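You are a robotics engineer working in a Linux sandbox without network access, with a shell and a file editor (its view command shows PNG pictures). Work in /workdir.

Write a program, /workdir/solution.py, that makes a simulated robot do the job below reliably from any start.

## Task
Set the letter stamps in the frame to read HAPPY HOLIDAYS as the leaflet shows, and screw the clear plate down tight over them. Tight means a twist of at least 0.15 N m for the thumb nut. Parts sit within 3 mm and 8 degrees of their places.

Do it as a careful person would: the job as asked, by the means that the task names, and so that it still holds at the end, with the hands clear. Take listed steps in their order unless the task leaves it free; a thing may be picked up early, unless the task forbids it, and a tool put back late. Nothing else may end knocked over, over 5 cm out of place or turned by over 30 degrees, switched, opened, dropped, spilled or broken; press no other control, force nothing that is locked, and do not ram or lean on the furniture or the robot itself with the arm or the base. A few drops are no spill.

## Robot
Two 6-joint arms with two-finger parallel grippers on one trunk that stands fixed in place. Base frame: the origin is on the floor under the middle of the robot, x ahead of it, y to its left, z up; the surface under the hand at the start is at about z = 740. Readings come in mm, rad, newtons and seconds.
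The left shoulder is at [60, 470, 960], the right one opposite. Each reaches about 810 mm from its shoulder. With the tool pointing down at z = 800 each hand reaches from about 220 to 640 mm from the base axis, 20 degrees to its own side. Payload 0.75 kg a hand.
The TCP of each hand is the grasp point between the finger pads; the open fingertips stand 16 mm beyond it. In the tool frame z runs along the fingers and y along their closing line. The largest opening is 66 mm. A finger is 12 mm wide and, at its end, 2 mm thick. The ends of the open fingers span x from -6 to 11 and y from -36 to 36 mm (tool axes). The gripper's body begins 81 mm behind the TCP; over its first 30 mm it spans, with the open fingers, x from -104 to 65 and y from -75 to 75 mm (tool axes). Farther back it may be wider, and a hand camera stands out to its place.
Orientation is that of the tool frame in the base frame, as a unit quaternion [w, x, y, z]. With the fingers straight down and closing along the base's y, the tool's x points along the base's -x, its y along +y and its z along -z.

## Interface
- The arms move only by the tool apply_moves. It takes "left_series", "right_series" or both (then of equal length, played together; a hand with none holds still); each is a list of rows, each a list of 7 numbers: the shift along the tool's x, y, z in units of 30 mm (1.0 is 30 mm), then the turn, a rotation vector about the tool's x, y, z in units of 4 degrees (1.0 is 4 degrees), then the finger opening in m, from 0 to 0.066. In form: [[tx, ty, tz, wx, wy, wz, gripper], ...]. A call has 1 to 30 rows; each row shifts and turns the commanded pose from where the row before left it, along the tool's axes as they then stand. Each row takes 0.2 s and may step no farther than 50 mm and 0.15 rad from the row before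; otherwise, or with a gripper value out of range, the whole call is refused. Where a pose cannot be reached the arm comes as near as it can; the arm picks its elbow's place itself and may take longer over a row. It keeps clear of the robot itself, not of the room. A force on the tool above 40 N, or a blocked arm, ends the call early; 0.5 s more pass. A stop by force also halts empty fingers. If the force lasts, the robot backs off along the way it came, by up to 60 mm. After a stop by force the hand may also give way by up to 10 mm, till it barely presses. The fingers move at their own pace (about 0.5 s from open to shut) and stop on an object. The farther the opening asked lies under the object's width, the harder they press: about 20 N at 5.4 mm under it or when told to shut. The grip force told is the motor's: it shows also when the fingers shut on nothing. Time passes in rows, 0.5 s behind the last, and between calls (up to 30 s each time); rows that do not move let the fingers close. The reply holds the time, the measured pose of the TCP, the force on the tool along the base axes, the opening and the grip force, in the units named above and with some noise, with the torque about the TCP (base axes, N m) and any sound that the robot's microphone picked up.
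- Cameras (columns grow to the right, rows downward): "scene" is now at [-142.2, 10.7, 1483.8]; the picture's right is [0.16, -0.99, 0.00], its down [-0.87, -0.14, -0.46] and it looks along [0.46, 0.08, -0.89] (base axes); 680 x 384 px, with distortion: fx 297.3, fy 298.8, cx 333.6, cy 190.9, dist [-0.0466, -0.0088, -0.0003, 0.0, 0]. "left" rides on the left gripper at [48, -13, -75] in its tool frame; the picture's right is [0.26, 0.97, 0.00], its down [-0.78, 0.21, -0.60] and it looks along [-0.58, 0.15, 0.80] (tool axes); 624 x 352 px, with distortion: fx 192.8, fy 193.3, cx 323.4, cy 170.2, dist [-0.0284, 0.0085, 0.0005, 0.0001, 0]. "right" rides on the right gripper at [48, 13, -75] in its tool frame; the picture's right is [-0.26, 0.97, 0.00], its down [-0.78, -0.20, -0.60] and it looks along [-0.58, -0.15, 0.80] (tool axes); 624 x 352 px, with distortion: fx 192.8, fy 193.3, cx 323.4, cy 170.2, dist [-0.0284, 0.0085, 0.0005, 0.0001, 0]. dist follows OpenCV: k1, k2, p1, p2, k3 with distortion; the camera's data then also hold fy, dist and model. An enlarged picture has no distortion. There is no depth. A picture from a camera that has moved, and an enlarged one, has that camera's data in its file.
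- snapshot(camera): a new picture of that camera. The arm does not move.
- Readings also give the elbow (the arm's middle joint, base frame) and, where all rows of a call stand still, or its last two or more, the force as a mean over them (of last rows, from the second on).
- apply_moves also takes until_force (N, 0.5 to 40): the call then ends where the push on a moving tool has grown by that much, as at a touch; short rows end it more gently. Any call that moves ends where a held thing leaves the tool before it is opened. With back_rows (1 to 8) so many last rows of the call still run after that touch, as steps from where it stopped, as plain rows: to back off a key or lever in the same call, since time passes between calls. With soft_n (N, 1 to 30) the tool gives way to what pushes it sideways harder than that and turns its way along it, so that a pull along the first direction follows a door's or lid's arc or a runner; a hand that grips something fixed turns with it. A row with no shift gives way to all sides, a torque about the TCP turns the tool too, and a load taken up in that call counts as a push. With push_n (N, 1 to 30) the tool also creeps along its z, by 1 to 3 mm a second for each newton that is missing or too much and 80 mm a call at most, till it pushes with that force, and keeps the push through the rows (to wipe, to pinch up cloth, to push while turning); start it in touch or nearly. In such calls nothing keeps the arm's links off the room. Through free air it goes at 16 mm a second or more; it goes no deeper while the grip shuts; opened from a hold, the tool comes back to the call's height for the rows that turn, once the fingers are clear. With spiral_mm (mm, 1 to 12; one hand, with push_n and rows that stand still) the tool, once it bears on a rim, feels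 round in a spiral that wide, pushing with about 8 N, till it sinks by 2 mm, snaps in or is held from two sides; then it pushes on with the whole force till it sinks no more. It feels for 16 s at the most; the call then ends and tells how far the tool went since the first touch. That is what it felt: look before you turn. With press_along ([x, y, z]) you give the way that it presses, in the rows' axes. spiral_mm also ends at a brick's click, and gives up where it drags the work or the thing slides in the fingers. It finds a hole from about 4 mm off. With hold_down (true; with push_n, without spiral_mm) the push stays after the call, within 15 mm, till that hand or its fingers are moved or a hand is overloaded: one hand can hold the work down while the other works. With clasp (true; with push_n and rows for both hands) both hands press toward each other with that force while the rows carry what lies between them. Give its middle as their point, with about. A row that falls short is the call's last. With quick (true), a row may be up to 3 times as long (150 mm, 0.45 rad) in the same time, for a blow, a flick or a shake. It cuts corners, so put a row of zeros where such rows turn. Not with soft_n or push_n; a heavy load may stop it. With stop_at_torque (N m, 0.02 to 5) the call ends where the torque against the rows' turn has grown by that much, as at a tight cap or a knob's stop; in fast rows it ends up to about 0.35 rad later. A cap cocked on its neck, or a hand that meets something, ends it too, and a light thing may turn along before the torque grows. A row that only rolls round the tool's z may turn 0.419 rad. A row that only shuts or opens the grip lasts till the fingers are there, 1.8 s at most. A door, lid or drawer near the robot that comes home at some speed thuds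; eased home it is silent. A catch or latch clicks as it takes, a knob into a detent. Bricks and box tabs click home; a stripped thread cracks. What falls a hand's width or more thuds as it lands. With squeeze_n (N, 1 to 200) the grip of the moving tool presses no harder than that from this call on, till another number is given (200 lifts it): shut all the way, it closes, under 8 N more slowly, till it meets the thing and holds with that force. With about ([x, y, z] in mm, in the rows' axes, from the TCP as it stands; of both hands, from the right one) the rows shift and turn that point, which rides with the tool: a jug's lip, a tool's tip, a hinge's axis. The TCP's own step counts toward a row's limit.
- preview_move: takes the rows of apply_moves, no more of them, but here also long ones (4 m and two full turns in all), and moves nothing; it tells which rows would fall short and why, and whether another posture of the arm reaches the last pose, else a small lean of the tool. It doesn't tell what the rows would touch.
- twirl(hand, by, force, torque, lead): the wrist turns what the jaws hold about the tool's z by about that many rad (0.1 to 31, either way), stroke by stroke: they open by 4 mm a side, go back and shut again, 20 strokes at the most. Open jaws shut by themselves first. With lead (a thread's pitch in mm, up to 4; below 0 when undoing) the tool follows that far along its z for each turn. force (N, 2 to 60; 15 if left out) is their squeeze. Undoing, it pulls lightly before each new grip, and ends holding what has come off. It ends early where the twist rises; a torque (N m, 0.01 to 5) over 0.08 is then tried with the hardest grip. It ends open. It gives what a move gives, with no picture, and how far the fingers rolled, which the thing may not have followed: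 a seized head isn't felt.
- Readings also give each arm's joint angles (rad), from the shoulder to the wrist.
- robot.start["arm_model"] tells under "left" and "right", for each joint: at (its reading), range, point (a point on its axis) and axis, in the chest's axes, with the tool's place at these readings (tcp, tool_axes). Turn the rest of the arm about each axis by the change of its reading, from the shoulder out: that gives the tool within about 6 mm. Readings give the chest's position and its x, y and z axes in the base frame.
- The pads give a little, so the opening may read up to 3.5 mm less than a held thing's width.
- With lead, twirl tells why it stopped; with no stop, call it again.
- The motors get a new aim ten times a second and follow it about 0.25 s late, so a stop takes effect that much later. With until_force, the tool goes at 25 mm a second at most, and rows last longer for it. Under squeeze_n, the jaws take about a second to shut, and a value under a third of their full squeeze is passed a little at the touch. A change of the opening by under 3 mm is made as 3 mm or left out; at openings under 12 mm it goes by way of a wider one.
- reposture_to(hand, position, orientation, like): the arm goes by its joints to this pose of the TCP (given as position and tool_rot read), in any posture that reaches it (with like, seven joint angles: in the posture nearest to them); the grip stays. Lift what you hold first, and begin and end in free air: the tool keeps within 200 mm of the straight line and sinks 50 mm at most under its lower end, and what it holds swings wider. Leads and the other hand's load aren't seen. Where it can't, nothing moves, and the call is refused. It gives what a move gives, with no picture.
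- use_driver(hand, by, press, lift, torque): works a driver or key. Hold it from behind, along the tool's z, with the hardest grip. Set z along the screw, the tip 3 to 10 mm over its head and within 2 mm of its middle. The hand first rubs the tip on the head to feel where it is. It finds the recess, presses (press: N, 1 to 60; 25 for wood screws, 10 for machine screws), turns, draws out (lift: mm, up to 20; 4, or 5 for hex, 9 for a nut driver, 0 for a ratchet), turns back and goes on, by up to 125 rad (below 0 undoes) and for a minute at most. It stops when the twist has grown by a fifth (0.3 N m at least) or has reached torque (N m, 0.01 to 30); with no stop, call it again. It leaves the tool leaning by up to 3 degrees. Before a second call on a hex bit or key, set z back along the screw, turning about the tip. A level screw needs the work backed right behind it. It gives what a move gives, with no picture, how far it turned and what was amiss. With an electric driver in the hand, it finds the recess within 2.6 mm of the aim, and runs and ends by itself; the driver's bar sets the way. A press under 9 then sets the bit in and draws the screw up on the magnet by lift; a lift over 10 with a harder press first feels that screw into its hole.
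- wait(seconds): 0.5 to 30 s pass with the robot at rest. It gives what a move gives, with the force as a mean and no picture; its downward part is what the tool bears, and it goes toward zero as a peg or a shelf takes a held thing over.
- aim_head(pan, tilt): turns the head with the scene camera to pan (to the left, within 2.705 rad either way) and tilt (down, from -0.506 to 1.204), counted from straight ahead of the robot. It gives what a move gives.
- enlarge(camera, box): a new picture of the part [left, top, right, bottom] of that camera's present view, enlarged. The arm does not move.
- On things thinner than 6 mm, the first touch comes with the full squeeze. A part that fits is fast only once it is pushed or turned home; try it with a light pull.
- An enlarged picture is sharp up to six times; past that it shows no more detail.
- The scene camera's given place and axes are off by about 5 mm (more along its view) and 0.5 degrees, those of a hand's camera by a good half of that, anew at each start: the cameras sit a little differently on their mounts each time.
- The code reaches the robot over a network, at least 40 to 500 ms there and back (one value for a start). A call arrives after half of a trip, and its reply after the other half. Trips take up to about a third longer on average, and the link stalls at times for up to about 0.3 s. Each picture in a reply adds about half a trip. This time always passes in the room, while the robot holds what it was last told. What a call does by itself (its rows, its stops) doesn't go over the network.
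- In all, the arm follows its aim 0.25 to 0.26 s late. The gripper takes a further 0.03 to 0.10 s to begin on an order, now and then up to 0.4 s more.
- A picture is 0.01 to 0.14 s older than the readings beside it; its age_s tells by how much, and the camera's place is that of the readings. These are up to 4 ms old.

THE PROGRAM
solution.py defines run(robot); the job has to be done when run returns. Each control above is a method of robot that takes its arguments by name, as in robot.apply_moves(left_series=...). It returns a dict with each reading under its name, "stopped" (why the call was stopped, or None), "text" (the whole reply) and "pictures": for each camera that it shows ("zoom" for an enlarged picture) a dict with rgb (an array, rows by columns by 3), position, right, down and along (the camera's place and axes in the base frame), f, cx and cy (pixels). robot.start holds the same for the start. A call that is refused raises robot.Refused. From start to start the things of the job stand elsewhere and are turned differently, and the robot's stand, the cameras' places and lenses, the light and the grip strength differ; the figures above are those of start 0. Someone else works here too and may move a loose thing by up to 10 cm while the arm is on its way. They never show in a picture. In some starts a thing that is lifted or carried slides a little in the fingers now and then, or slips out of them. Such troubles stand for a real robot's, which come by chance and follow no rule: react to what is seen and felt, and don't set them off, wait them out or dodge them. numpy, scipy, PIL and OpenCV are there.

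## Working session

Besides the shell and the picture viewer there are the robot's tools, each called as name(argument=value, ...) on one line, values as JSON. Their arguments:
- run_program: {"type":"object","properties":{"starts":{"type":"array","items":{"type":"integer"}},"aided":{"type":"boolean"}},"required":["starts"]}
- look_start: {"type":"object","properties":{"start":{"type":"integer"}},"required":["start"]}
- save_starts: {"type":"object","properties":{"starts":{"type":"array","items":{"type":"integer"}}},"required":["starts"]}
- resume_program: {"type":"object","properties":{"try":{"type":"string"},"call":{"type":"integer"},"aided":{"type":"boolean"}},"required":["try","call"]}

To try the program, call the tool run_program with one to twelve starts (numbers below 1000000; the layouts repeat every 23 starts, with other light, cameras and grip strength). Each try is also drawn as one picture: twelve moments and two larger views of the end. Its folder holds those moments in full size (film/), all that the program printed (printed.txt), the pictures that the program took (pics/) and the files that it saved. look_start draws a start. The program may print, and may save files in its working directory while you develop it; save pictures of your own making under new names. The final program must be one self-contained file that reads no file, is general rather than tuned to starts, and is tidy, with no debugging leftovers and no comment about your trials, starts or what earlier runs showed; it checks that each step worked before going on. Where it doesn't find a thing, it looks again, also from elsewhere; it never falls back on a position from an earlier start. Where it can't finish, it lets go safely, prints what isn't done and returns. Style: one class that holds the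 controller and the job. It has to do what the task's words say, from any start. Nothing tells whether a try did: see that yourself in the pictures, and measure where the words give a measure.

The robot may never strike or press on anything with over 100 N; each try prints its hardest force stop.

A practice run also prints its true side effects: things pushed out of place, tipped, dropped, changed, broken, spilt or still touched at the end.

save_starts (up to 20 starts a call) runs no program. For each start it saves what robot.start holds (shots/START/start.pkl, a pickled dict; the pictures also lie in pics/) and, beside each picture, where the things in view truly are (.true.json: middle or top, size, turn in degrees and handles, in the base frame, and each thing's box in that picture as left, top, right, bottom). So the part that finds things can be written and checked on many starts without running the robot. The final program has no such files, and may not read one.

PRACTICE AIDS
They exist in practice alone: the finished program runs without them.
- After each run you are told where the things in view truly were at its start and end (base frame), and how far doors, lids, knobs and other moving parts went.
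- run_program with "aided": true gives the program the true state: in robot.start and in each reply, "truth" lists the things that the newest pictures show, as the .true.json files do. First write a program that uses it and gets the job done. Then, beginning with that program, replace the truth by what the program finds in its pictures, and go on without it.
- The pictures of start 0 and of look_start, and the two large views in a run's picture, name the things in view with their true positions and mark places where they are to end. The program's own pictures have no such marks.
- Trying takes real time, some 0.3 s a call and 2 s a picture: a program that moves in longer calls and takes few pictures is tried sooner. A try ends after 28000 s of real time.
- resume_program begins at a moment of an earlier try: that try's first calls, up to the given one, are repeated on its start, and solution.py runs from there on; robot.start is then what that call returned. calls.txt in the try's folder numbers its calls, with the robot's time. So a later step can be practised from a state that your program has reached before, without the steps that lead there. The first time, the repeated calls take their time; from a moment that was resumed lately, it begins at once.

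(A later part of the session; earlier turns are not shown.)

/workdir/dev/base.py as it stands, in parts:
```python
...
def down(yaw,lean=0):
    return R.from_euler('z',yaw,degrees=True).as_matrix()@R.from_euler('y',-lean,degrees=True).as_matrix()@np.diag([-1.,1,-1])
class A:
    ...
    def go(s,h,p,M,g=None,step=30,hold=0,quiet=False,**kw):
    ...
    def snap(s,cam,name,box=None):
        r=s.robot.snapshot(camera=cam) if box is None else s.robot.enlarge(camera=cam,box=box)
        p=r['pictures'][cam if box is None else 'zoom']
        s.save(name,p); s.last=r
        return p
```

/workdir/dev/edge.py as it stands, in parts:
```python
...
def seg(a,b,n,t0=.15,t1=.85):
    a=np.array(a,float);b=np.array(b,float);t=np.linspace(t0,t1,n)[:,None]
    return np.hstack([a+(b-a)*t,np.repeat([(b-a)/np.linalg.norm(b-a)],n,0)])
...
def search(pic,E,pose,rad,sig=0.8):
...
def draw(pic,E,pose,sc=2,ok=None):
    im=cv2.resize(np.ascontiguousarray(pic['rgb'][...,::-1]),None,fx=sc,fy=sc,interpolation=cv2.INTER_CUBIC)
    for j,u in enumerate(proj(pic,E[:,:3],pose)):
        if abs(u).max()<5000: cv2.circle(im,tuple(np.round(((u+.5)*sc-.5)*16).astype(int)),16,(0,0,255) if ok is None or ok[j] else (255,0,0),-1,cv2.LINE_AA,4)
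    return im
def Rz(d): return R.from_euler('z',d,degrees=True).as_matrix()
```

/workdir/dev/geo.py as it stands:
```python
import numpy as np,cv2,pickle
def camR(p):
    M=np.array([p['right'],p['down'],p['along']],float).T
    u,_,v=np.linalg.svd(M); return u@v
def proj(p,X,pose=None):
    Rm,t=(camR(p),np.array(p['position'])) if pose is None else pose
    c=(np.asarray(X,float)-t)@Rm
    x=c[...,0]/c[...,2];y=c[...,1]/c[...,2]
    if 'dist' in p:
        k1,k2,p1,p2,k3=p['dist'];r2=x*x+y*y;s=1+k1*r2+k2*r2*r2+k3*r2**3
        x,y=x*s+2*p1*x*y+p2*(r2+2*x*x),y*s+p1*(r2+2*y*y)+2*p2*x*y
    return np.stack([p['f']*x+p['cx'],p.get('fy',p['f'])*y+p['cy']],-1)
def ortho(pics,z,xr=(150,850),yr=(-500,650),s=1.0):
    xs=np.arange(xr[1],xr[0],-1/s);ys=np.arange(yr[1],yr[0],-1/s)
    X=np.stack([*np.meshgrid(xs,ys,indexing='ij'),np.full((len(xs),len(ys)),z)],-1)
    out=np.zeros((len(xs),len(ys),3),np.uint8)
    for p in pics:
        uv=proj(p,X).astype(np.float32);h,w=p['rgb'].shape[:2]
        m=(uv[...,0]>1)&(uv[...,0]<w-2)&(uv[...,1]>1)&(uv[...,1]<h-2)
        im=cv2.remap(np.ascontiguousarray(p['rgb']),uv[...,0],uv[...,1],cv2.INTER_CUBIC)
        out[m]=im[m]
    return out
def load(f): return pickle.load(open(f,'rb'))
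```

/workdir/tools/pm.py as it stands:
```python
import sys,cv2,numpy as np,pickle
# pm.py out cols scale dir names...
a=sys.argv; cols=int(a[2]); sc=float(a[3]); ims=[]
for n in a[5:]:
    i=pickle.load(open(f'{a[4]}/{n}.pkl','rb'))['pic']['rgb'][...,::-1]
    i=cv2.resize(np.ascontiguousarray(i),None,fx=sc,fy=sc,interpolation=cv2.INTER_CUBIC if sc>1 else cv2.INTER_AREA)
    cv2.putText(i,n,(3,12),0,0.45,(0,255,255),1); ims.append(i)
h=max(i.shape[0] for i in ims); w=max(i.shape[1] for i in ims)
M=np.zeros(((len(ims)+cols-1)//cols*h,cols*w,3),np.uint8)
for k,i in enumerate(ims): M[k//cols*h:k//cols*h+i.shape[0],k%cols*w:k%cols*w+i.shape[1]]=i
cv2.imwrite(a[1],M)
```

```bash
cd /workdir
cat > dev/m5.py <<'EOF'
import sys; sys.path.insert(0,'dev')
from edge import *
np.set_printoptions(precision=2,suppress=True,linewidth=200)
def box_edges(w,d,z0,z1,cam,n=8,bev=0):
    E=[];faces={(0,1):cam[0]>w/2,(0,-1):cam[0]<-w/2,(1,1):cam[1]>d/2,(1,-1):cam[1]<-d/2,(2,1):cam[2]>z1,(2,-1):cam[2]<z0}
    lo=np.array([-w/2,-d/2,z0]);hi=np.array([w/2,d/2,z1])
    for a in range(3):
        b,c=[k for k in range(3) if k!=a]
        for sb in(-1,1):
            for sc in(-1,1):
                if faces[(b,sb)] or faces[(c,sc)]:
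                    p=lo.copy();p[b]=(hi[b]-bev if sb>0 else lo[b]+bev);p[c]=hi[c]-bev if sc>0 else lo[c]+bev;q=p.copy();q[a]=hi[a];E.append(seg(p,q,n))
    return np.vstack(E)
def hidden(P,cam,w,z0,z1):
    d=cam-P;lo=np.array([-w/2,-w/2,z0]);hi=np.array([w/2,w/2,z1])
    t0=(lo-P)/d;t1=(hi-P)/d
    return np.maximum(np.minimum(t0,t1).max(1),0)<np.maximum(t0,t1).min(1)-1e-3
def model(sh,cam):
    zh,ws,zs,wr,bev=sh
    return np.vstack([box_edges(18,18,zh,30,cam,bev=bev),box_edges(ws,ws,zs,zh,cam),box_edges(wr,wr,0,zs,cam)])
def vis(sh,cam):
    E=model(sh,cam);return ~hidden(E[:,:3],cam,17.2,sh[0]+.4,29.6)&~hidden(E[:,:3],cam,sh[1]-.2,sh[2]+.1,sh[0])
sh=np.array([16,14,2,12,.2])
items=[('runs/006_start9/Lzz5.pkl',(382,367),-173),('runs/006_start9/Lzz4.pkl',(382,367),-173),('runs/007_start9/a1.pkl',(382,367),-173)]
pics=[load(f)['pic'] for f,_,_ in items];poses=[]
for pic,(f,c,yaw) in zip(pics,items):
    Rm=Rz(yaw).T@R.from_rotvec(np.radians([-1,-2.8,1.5])).as_matrix()@camR(pic);t=Rz(yaw).T@(pic['position']-[*c,740])
    im=pic['rgb'].astype(float);m=(im[...,0]>im[...,1]*1.3)&(im[...,2]>im[...,1]*1.05)&(im[...,0]>50);ys,xs=np.nonzero(m)
    for _ in range(5):
        u=proj(pic,[0,0,23],(Rm,t));z=(([0,0,23]-t)@Rm)[2];t=t-Rm[:,:2]@([xs.mean(),ys.mean()]-u)*z/pic['f']
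    poses.append((Rm,t))
for rad in (12,10,8,6,4,3,3):
    obs=[]
    for pic,p in zip(pics,poses):
        q,n,ok=search(pic,model(sh,p[1]),p,rad);obs.append((q,n,ok&vis(sh,p[1])))
    def un(x): return sh+x[:5]*(rad<10),[(R.from_rotvec(x[5+6*i:8+6*i]/100).as_matrix()@p[0],R.from_rotvec(x[5+6*i:8+6*i]/100).as_matrix()@p[1]+x[8+6*i:11+6*i]) for i,p in enumerate(poses)]
    def res(x):
        s2,p2=un(x);out=[x*.05]
        for pic,p,p0,(q,n,ok) in zip(pics,p2,poses,obs):
            E=model(s2,p0[1])
            out.append(((proj(pic,E[:,:3],p)-q)*n).sum(1)[ok] if len(E)==len(q) else np.full(ok.sum(),9.))
        return np.concatenate(out)
    r=least_squares(res,np.zeros(5+6*len(pics)),loss='cauchy',f_scale=rad/6);sh,poses=un(r.x);print(rad,sh,np.median(abs(r.fun)))
ims=[draw(dict(pic,rgb=(255*(pic['rgb']/255.)**.6).astype(np.uint8)),model(sh,p[1])[vis(sh,p[1])],p,2)[:,350:950] for pic,p in zip(pics,poses)]
cv2.imwrite('view/a.png',np.hstack(ims))
EOF
python3 dev/m5.py
```

```text
12 [16.  14.   2.  12.   0.2] 0.4166789723354251
10 [16.  14.   2.  12.   0.2] 0.40165975707214663
8 [16.34 14.16  2.68 11.06 -0.02] 0.2090449639215479
6 [16.34 14.13  2.72 11.05  0.01] 0.18599221723848663
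4 [16.32 14.08  2.79 10.98  0.04] 0.18158603594522973
3 [16.33 14.08  2.77 10.99  0.04] 0.17218699556324601
3 [16.36 14.14  2.74 11.02 -0.  ] 0.15263210386209305
```

View /workdir/view/a.png

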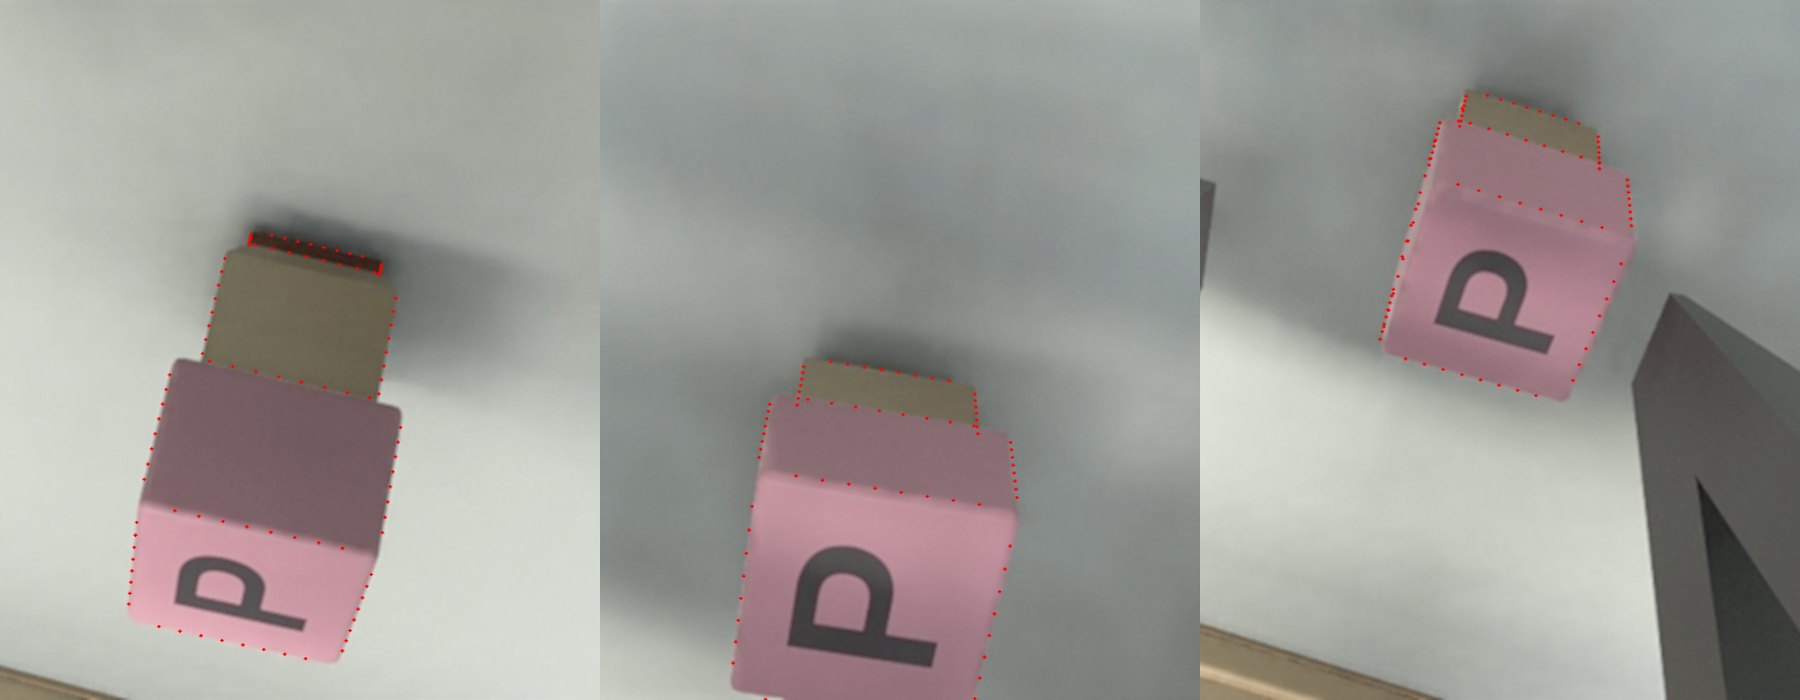

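```bash
cd /workdir
cat > solution.py <<'EOF'
import sys; sys.path.insert(0,'/workdir/dev')
from base import *
from geo import proj
def aim(a,h,n,X,w):
    p=a.snap(h,n+'w');u=proj(p,X);hh=w*352/624
    x=np.clip(u[0]-w/2,0,624-w);y=np.clip(u[1]-hh/2,0,352-hh)
    a.snap(h,n,[int(x),int(y),int(x+w),int(y+hh)])
def run(robot):
    a=A(robot)
    robot.aim_head(pan=0.05,tilt=0.9)
    a.go('right',[150,-700,1030],down(-45),quiet=True)
    a.go('left',[300,400,950],down(0),quiet=True)
    for n,X in dict(H1=(409,510,770),H2=(388,369,770),A1=(423,269,770),P=(500,354,779),S=(500,306,779),I=(550,354,779),L=(550,306,779),A=(600,354,779),D=(600,306,779),Y=(497,468,770)).items():
        a.go('left',[X[0]-5,X[1],X[2]+35],down(180 if X[0]<0 else 0),quiet=True,hold=2); aim(a,'left',n,X,150)
    a.go('left',[300,400,900],down(0),quiet=True)
    a.go('left',[150,700,1030],down(45),quiet=True)
    a.snap('scene','S0',[350,150,463,214])
    a.go('right',[350,-300,950],down(30),quiet=True)
    for n,X in dict(O=(412,-29,770),Y2=(382,-297,770)).items():
        a.go('right',[X[0],X[1],X[2]+35],down(30),quiet=True,hold=2); aim(a,'right',n,X,150)
    a.go('right',[391,-178,830],down(90),quiet=True)
    a.go('right',[391,-260,795],down(90,45),quiet=True,hold=2); aim(a,'right','N0',(391,-178,747),104)
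    a.go('right',[391,-178,790],down(90,0),quiet=True,hold=2); aim(a,'right','N1',(391,-178,747),150)
    a.go('right',[391,-178,890],down(90,0),quiet=True,hold=2)
    for k,(p,M) in enumerate([((563,-192,860),down(82)),((563,-192,820),down(82)),((563,-270,820),down(82)),((520,-192,850),down(0)),((440,-180,820),down(0,40))]):
        a.go('right',p,M,quiet=True,hold=2); a.snap('right','K%d'%k,[156,20,468,196]);a.snap('right','Kw%d'%k)
    a.go('right',[260,-200,800],down(90),quiet=True,hold=2); a.snap('right','E0')
    a.go('right',[200,-200,800],down(90),quiet=True,hold=2); a.snap('right','E1')
EOF
```

```text
(no output)
```

run_program(starts=[7])

```text
start 7: the program ran to its end; ended at 77 s after 70 calls; force stops 0; side effects: none; picture: runs/009_start7/film.png
truly, at the start (base frame, mm): stamp frame middle [539.0, 75.0, 764.0], turned -90.0 degrees; red letter stamp middle [423.0, 269.0, 755.0], turned -24.0 degrees; red letter stamp middle [600.0, 354.0, 764.0], turned -90.0 degrees; blue letter stamp middle [600.0, 306.0, 764.0], turned -90.0 degrees; green letter stamp middle [409.0, 510.0, 755.0], turned 21.0 degrees; green letter stamp middle [388.0, 369.0, 755.0], turned -39.0 degrees; yellow letter stamp middle [550.0, 354.0, 764.0], turned -90.0 degrees; purple letter stamp middle [550.0, 306.0, 764.0], turned -90.0 degrees; orange letter stamp middle [412.0, -29.0, 755.0], turned -47.0 degrees; pink letter stamp middle [617.0, 73.0, 755.0], turned -135.0 degrees; pink letter stamp middle [500.0, 354.0, 764.0], turned -90.0 degrees; teal letter stamp middle [500.0, 306.0, 764.0], turned -90.0 degrees; brown letter stamp middle [497.0, 468.0, 755.0], turned -93.0 degrees; brown letter stamp middle [382.0, -297.0, 755.0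], turned -104.0 degrees; clear keeper plate middle [563.0, -192.0, 774.0], turned -98.0 degrees; thumb nut middle [391.0, -178.0, 747.0], turned -162.0 degrees
truly, at the end (base frame, mm): stamp frame middle [539.0, 75.0, 764.0], turned -90.0 degrees; red letter stamp middle [423.0, 269.0, 755.0], turned -24.0 degrees; red letter stamp middle [593.0, 372.0, 764.0], turned -90.0 degrees; blue letter stamp middle [593.0, 324.0, 764.0], turned -90.0 degrees; green letter stamp middle [409.0, 510.0, 755.0], turned 21.0 degrees; green letter stamp middle [388.0, 369.0, 755.0], turned -39.0 degrees; yellow letter stamp middle [542.0, 373.0, 764.0], turned -90.0 degrees; purple letter stamp middle [542.0, 324.0, 764.0], turned -90.0 degrees; orange letter stamp middle [412.0, -29.0, 755.0], turned -47.0 degrees; pink letter stamp middle [617.0, 73.0, 755.0], turned -135.0 degrees; pink letter stamp middle [493.0, 372.0, 764.0], turned -90.0 degrees; teal letter stamp middle [493.0, 324.0, 764.0], turned -90.0 degrees; brown letter stamp middle [497.0, 468.0, 755.0], turned -93.0 degrees; brown letter stamp middle [382.0, -297.0, 755.0], turned -104.0 degrees; clear keeper plate middle [563.0, -192.0, 774.0], turned -98.0 degrees; thumb nut middle [391.0, -178.0, 747.0], turned -162.0 degrees
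```

```bash
cd /workdir; python3 tools/pm.py view/a.png 3 1 runs/009_start7 N0 N1 S0 K0 K1 K2 K3 K4 E1; python3 tools/pm.py view/b.png 4 0.6 runs/009_start7 H1 H2 A1 P S I L A D Y O Y2
```

```text
(no output)
```

View /workdir/view/a.png

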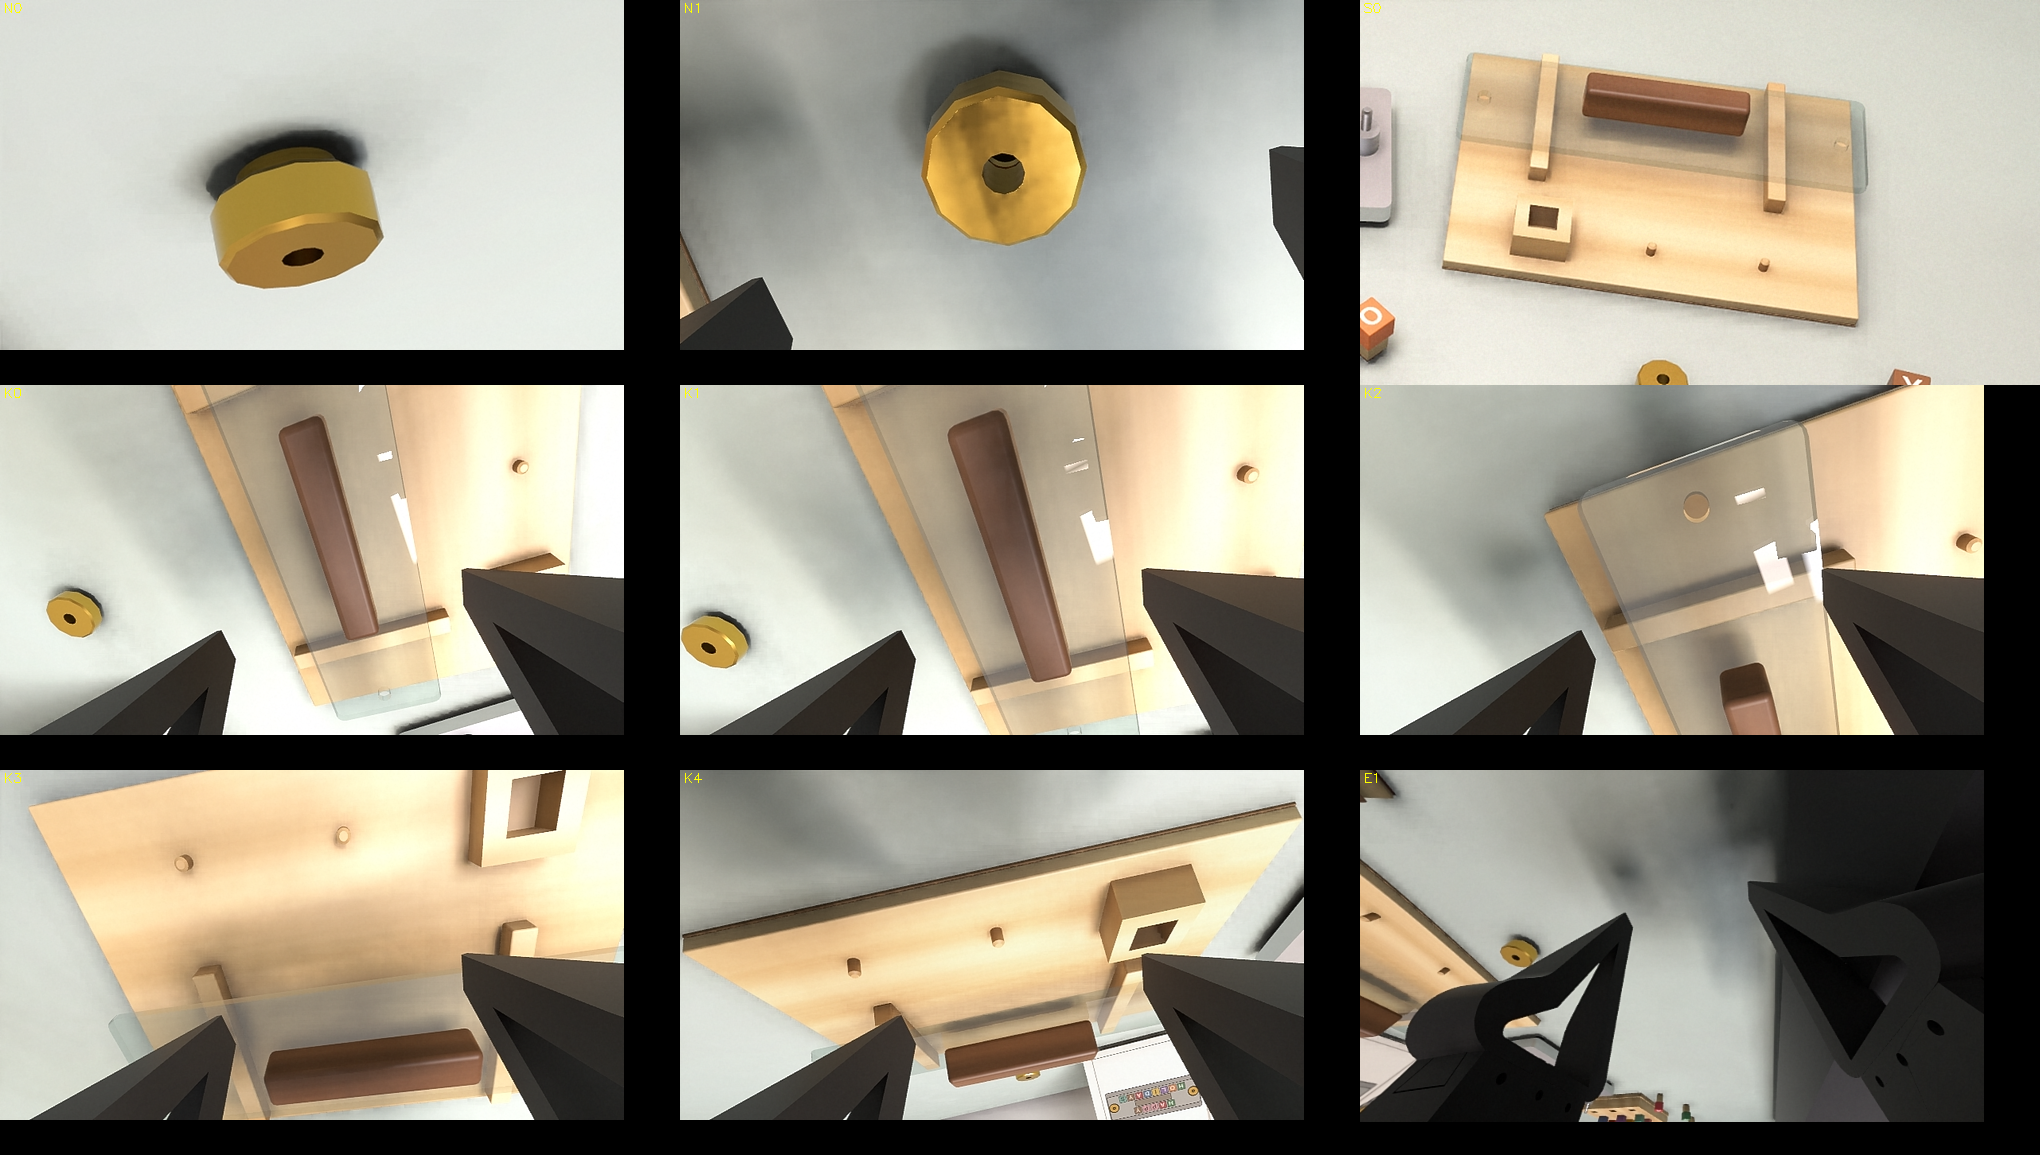

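View /workdir/view/b.png

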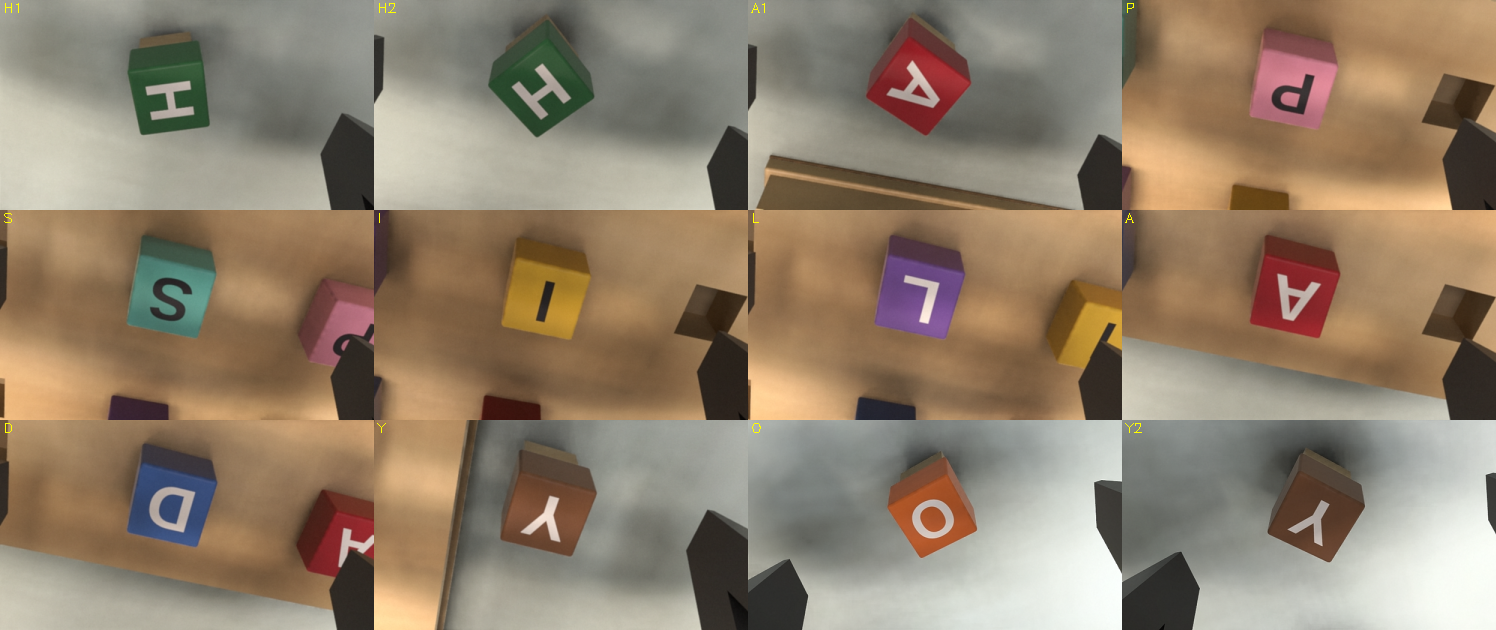

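```bash
cd /workdir
cat > dev/m6.py <<'EOF'
import sys; sys.path.insert(0,'dev')
from edge import *
np.set_printoptions(precision=2,suppress=True,linewidth=200)
exec(open('dev/m5.py').read().split("sh=np.array([16")[0])
sh=np.array([16.2,14,3.5,11,.1])
items=dict(H1=(409,510,740,21),H2=(388,369,740,-39),A1=(423,269,740,-24),P=(500,354,749,-90),S=(500,306,749,-90),I=(550,354,749,-90),L=(550,306,749,-90),D=(600,306,749,-90),Y=(497,468,740,-93),O=(412,-29,740,-47),Y2=(382,-297,740,-104))
out=[];faces={}
for n,(x,y,z,yaw) in items.items():
    pic=load(f'runs/009_start7/{n}.pkl')['pic']
    Rm=Rz(yaw).T@camR(pic);t=Rz(yaw).T@(pic['position']-[x,y,z]);p0=(Rm,t)
    im=np.sqrt(cv2.GaussianBlur(pic['rgb'].astype(np.float32),(0,0),2));gx=cv2.Sobel(im,-1,1,0)/8;gy=cv2.Sobel(im,-1,0,1)/8
    E=box_edges(18,18,16.2,30,t)
    best=[]
    for a in(-4,0,4):
      for dz in range(-24,13,4):
        pp=(Rz(a)@Rm,Rz(a)@t+[0,0,dz]);d=np.mgrid[-25:25:.5,-25:25:.5,0:1].reshape(3,-1).T
        u=proj(pic,E[::2,:3]+d[:,None],pp).astype(np.float32);v=proj(pic,E[::2,:3]+E[::2,3:],pp)-proj(pic,E[::2,:3],pp);v/=np.linalg.norm(v,axis=1,keepdims=True)
        g=cv2.remap(gx,u[...,0],u[...,1],1)*v[:,1,None]-cv2.remap(gy,u[...,0],u[...,1],1)*v[:,0,None]
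        s=np.minimum(np.linalg.norm(g,axis=2),.35).mean(1);k=s.argmax();best.append((s[k],pp[0],pp[1]-d[k]))
    p=max(best,key=lambda b:b[0])[1:]
    for rad in(6,5,4,3,3):
        E=model(sh,p[1]);q,nn,ok=search(pic,E,p,rad);ok&=vis(sh,p[1])&(E[:,2]>(3 if z==740 else 16))
        def un(x): return R.from_rotvec(x[:3]/100).as_matrix()@p[0],R.from_rotvec(x[:3]/100).as_matrix()@(p[1]-[0,0,25])+[0,0,25]+x[3:]
        r=least_squares(lambda x:np.r_[((proj(pic,E[:,:3],un(x))-q)*nn).sum(1)[ok],x*.02],np.zeros(6),loss='cauchy',f_scale=rad/6);p=un(r.x)
    print(n,'%.2f'%np.median(abs(r.fun)),'dcam',Rz(yaw)@(p[1]-t),'rot',np.degrees(R.from_matrix(Rz(yaw)@p[0]@Rm.T@Rz(yaw).T).as_rotvec()))
    s=16;xs=(np.arange(20*s)+.5)/s-10;X=np.stack([*np.meshgrid(xs,-xs),np.full((20*s,20*s),30.)],-1)
    u=proj(pic,X,p).astype(np.float32);f=cv2.remap(np.ascontiguousarray(pic['rgb'][...,::-1]),u[...,0],u[...,1],cv2.INTER_CUBIC);faces[n]=f.copy()
    g=f[2*s:-2*s,2*s:-2*s].min(2) if n[0] not in 'PSI' else 255-f[2*s:-2*s,2*s:-2*s].max(2)
    m=g>cv2.threshold(g,0,255,cv2.THRESH_OTSU)[0];yy,xx=np.nonzero(m);print('   bbox x',np.array([xx.min(),xx.max()+1])/s-8,'y',8-np.array([yy.max()+1,yy.min()])/s)
    for k in range(0,20*s,2*s): f[k]=f[k]*.7;f[:,k]=f[:,k]*.7
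    out.append(f)
out.append(out[0]*0);pickle.dump(faces,open('dev/faces.pkl','wb'))
cv2.imwrite('view/a.png',np.vstack([np.hstack(out[i:i+4]) for i in(0,4,8)]))
EOF
python3 dev/m6.py
```

```text
H1 0.24 dcam [ 2.34  0.66 -5.96] rot [ 2.88 -0.19 -0.67]
   bbox x [-4.69  4.56] y [-5.44  5.38]
H2 0.29 dcam [ 7.52  5.8  -4.09] rot [ 0.44  1.39 -0.09]
   bbox x [-4.44  5.06] y [-5.12  5.69]
A1 0.25 dcam [ 4.51  1.82 -7.53] rot [ 2.81 -0.84 -0.98]
   bbox x [-4.88  5.44] y [-5.19  5.62]
P 0.11 dcam [ 1.58 -0.67 -8.47] rot [ 3.78 -2.01 -0.24]
   bbox x [-4.12  4.69] y [-5.44  5.31]
S 0.16 dcam [ 6.18 -0.18 -7.03] rot [ 3.45 -0.08  0.04]
   bbox x [-4.62  4.5 ] y [-5.19  5.62]
I 0.19 dcam [ 6.16 -1.01 -6.8 ] rot [ 3.77  0.16 -0.01]
   bbox x [-1.19  1.  ] y [-5.12  5.44]
L 0.13 dcam [ 5.64 -1.36 -7.78] rot [ 3.82 -0.47  0.35]
   bbox x [-3.81  4.25] y [-5.19  5.56]
D 0.14 dcam [ 5.96 -1.91 -6.97] rot [ 3.81 -0.41  0.8 ]
   bbox x [-4.75  4.94] y [-5.19  5.69]
Y 0.26 dcam [ 3.3   0.83 -6.85] rot [ 2.72 -0.45 -0.46]
   bbox x [-4.88  4.75] y [-5.56  5.19]
O 0.24 dcam [0.31 0.62 3.74] rot [ 0.34 -0.06 -0.62]
   bbox x [-5.12  5.56] y [-5.19  5.62]
Y2 0.38 dcam [0.15 0.62 2.65] rot [-0.04 -0.35 -1.6 ]
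   bbox x [-4.88  4.88] y [-5.06  5.62]
```

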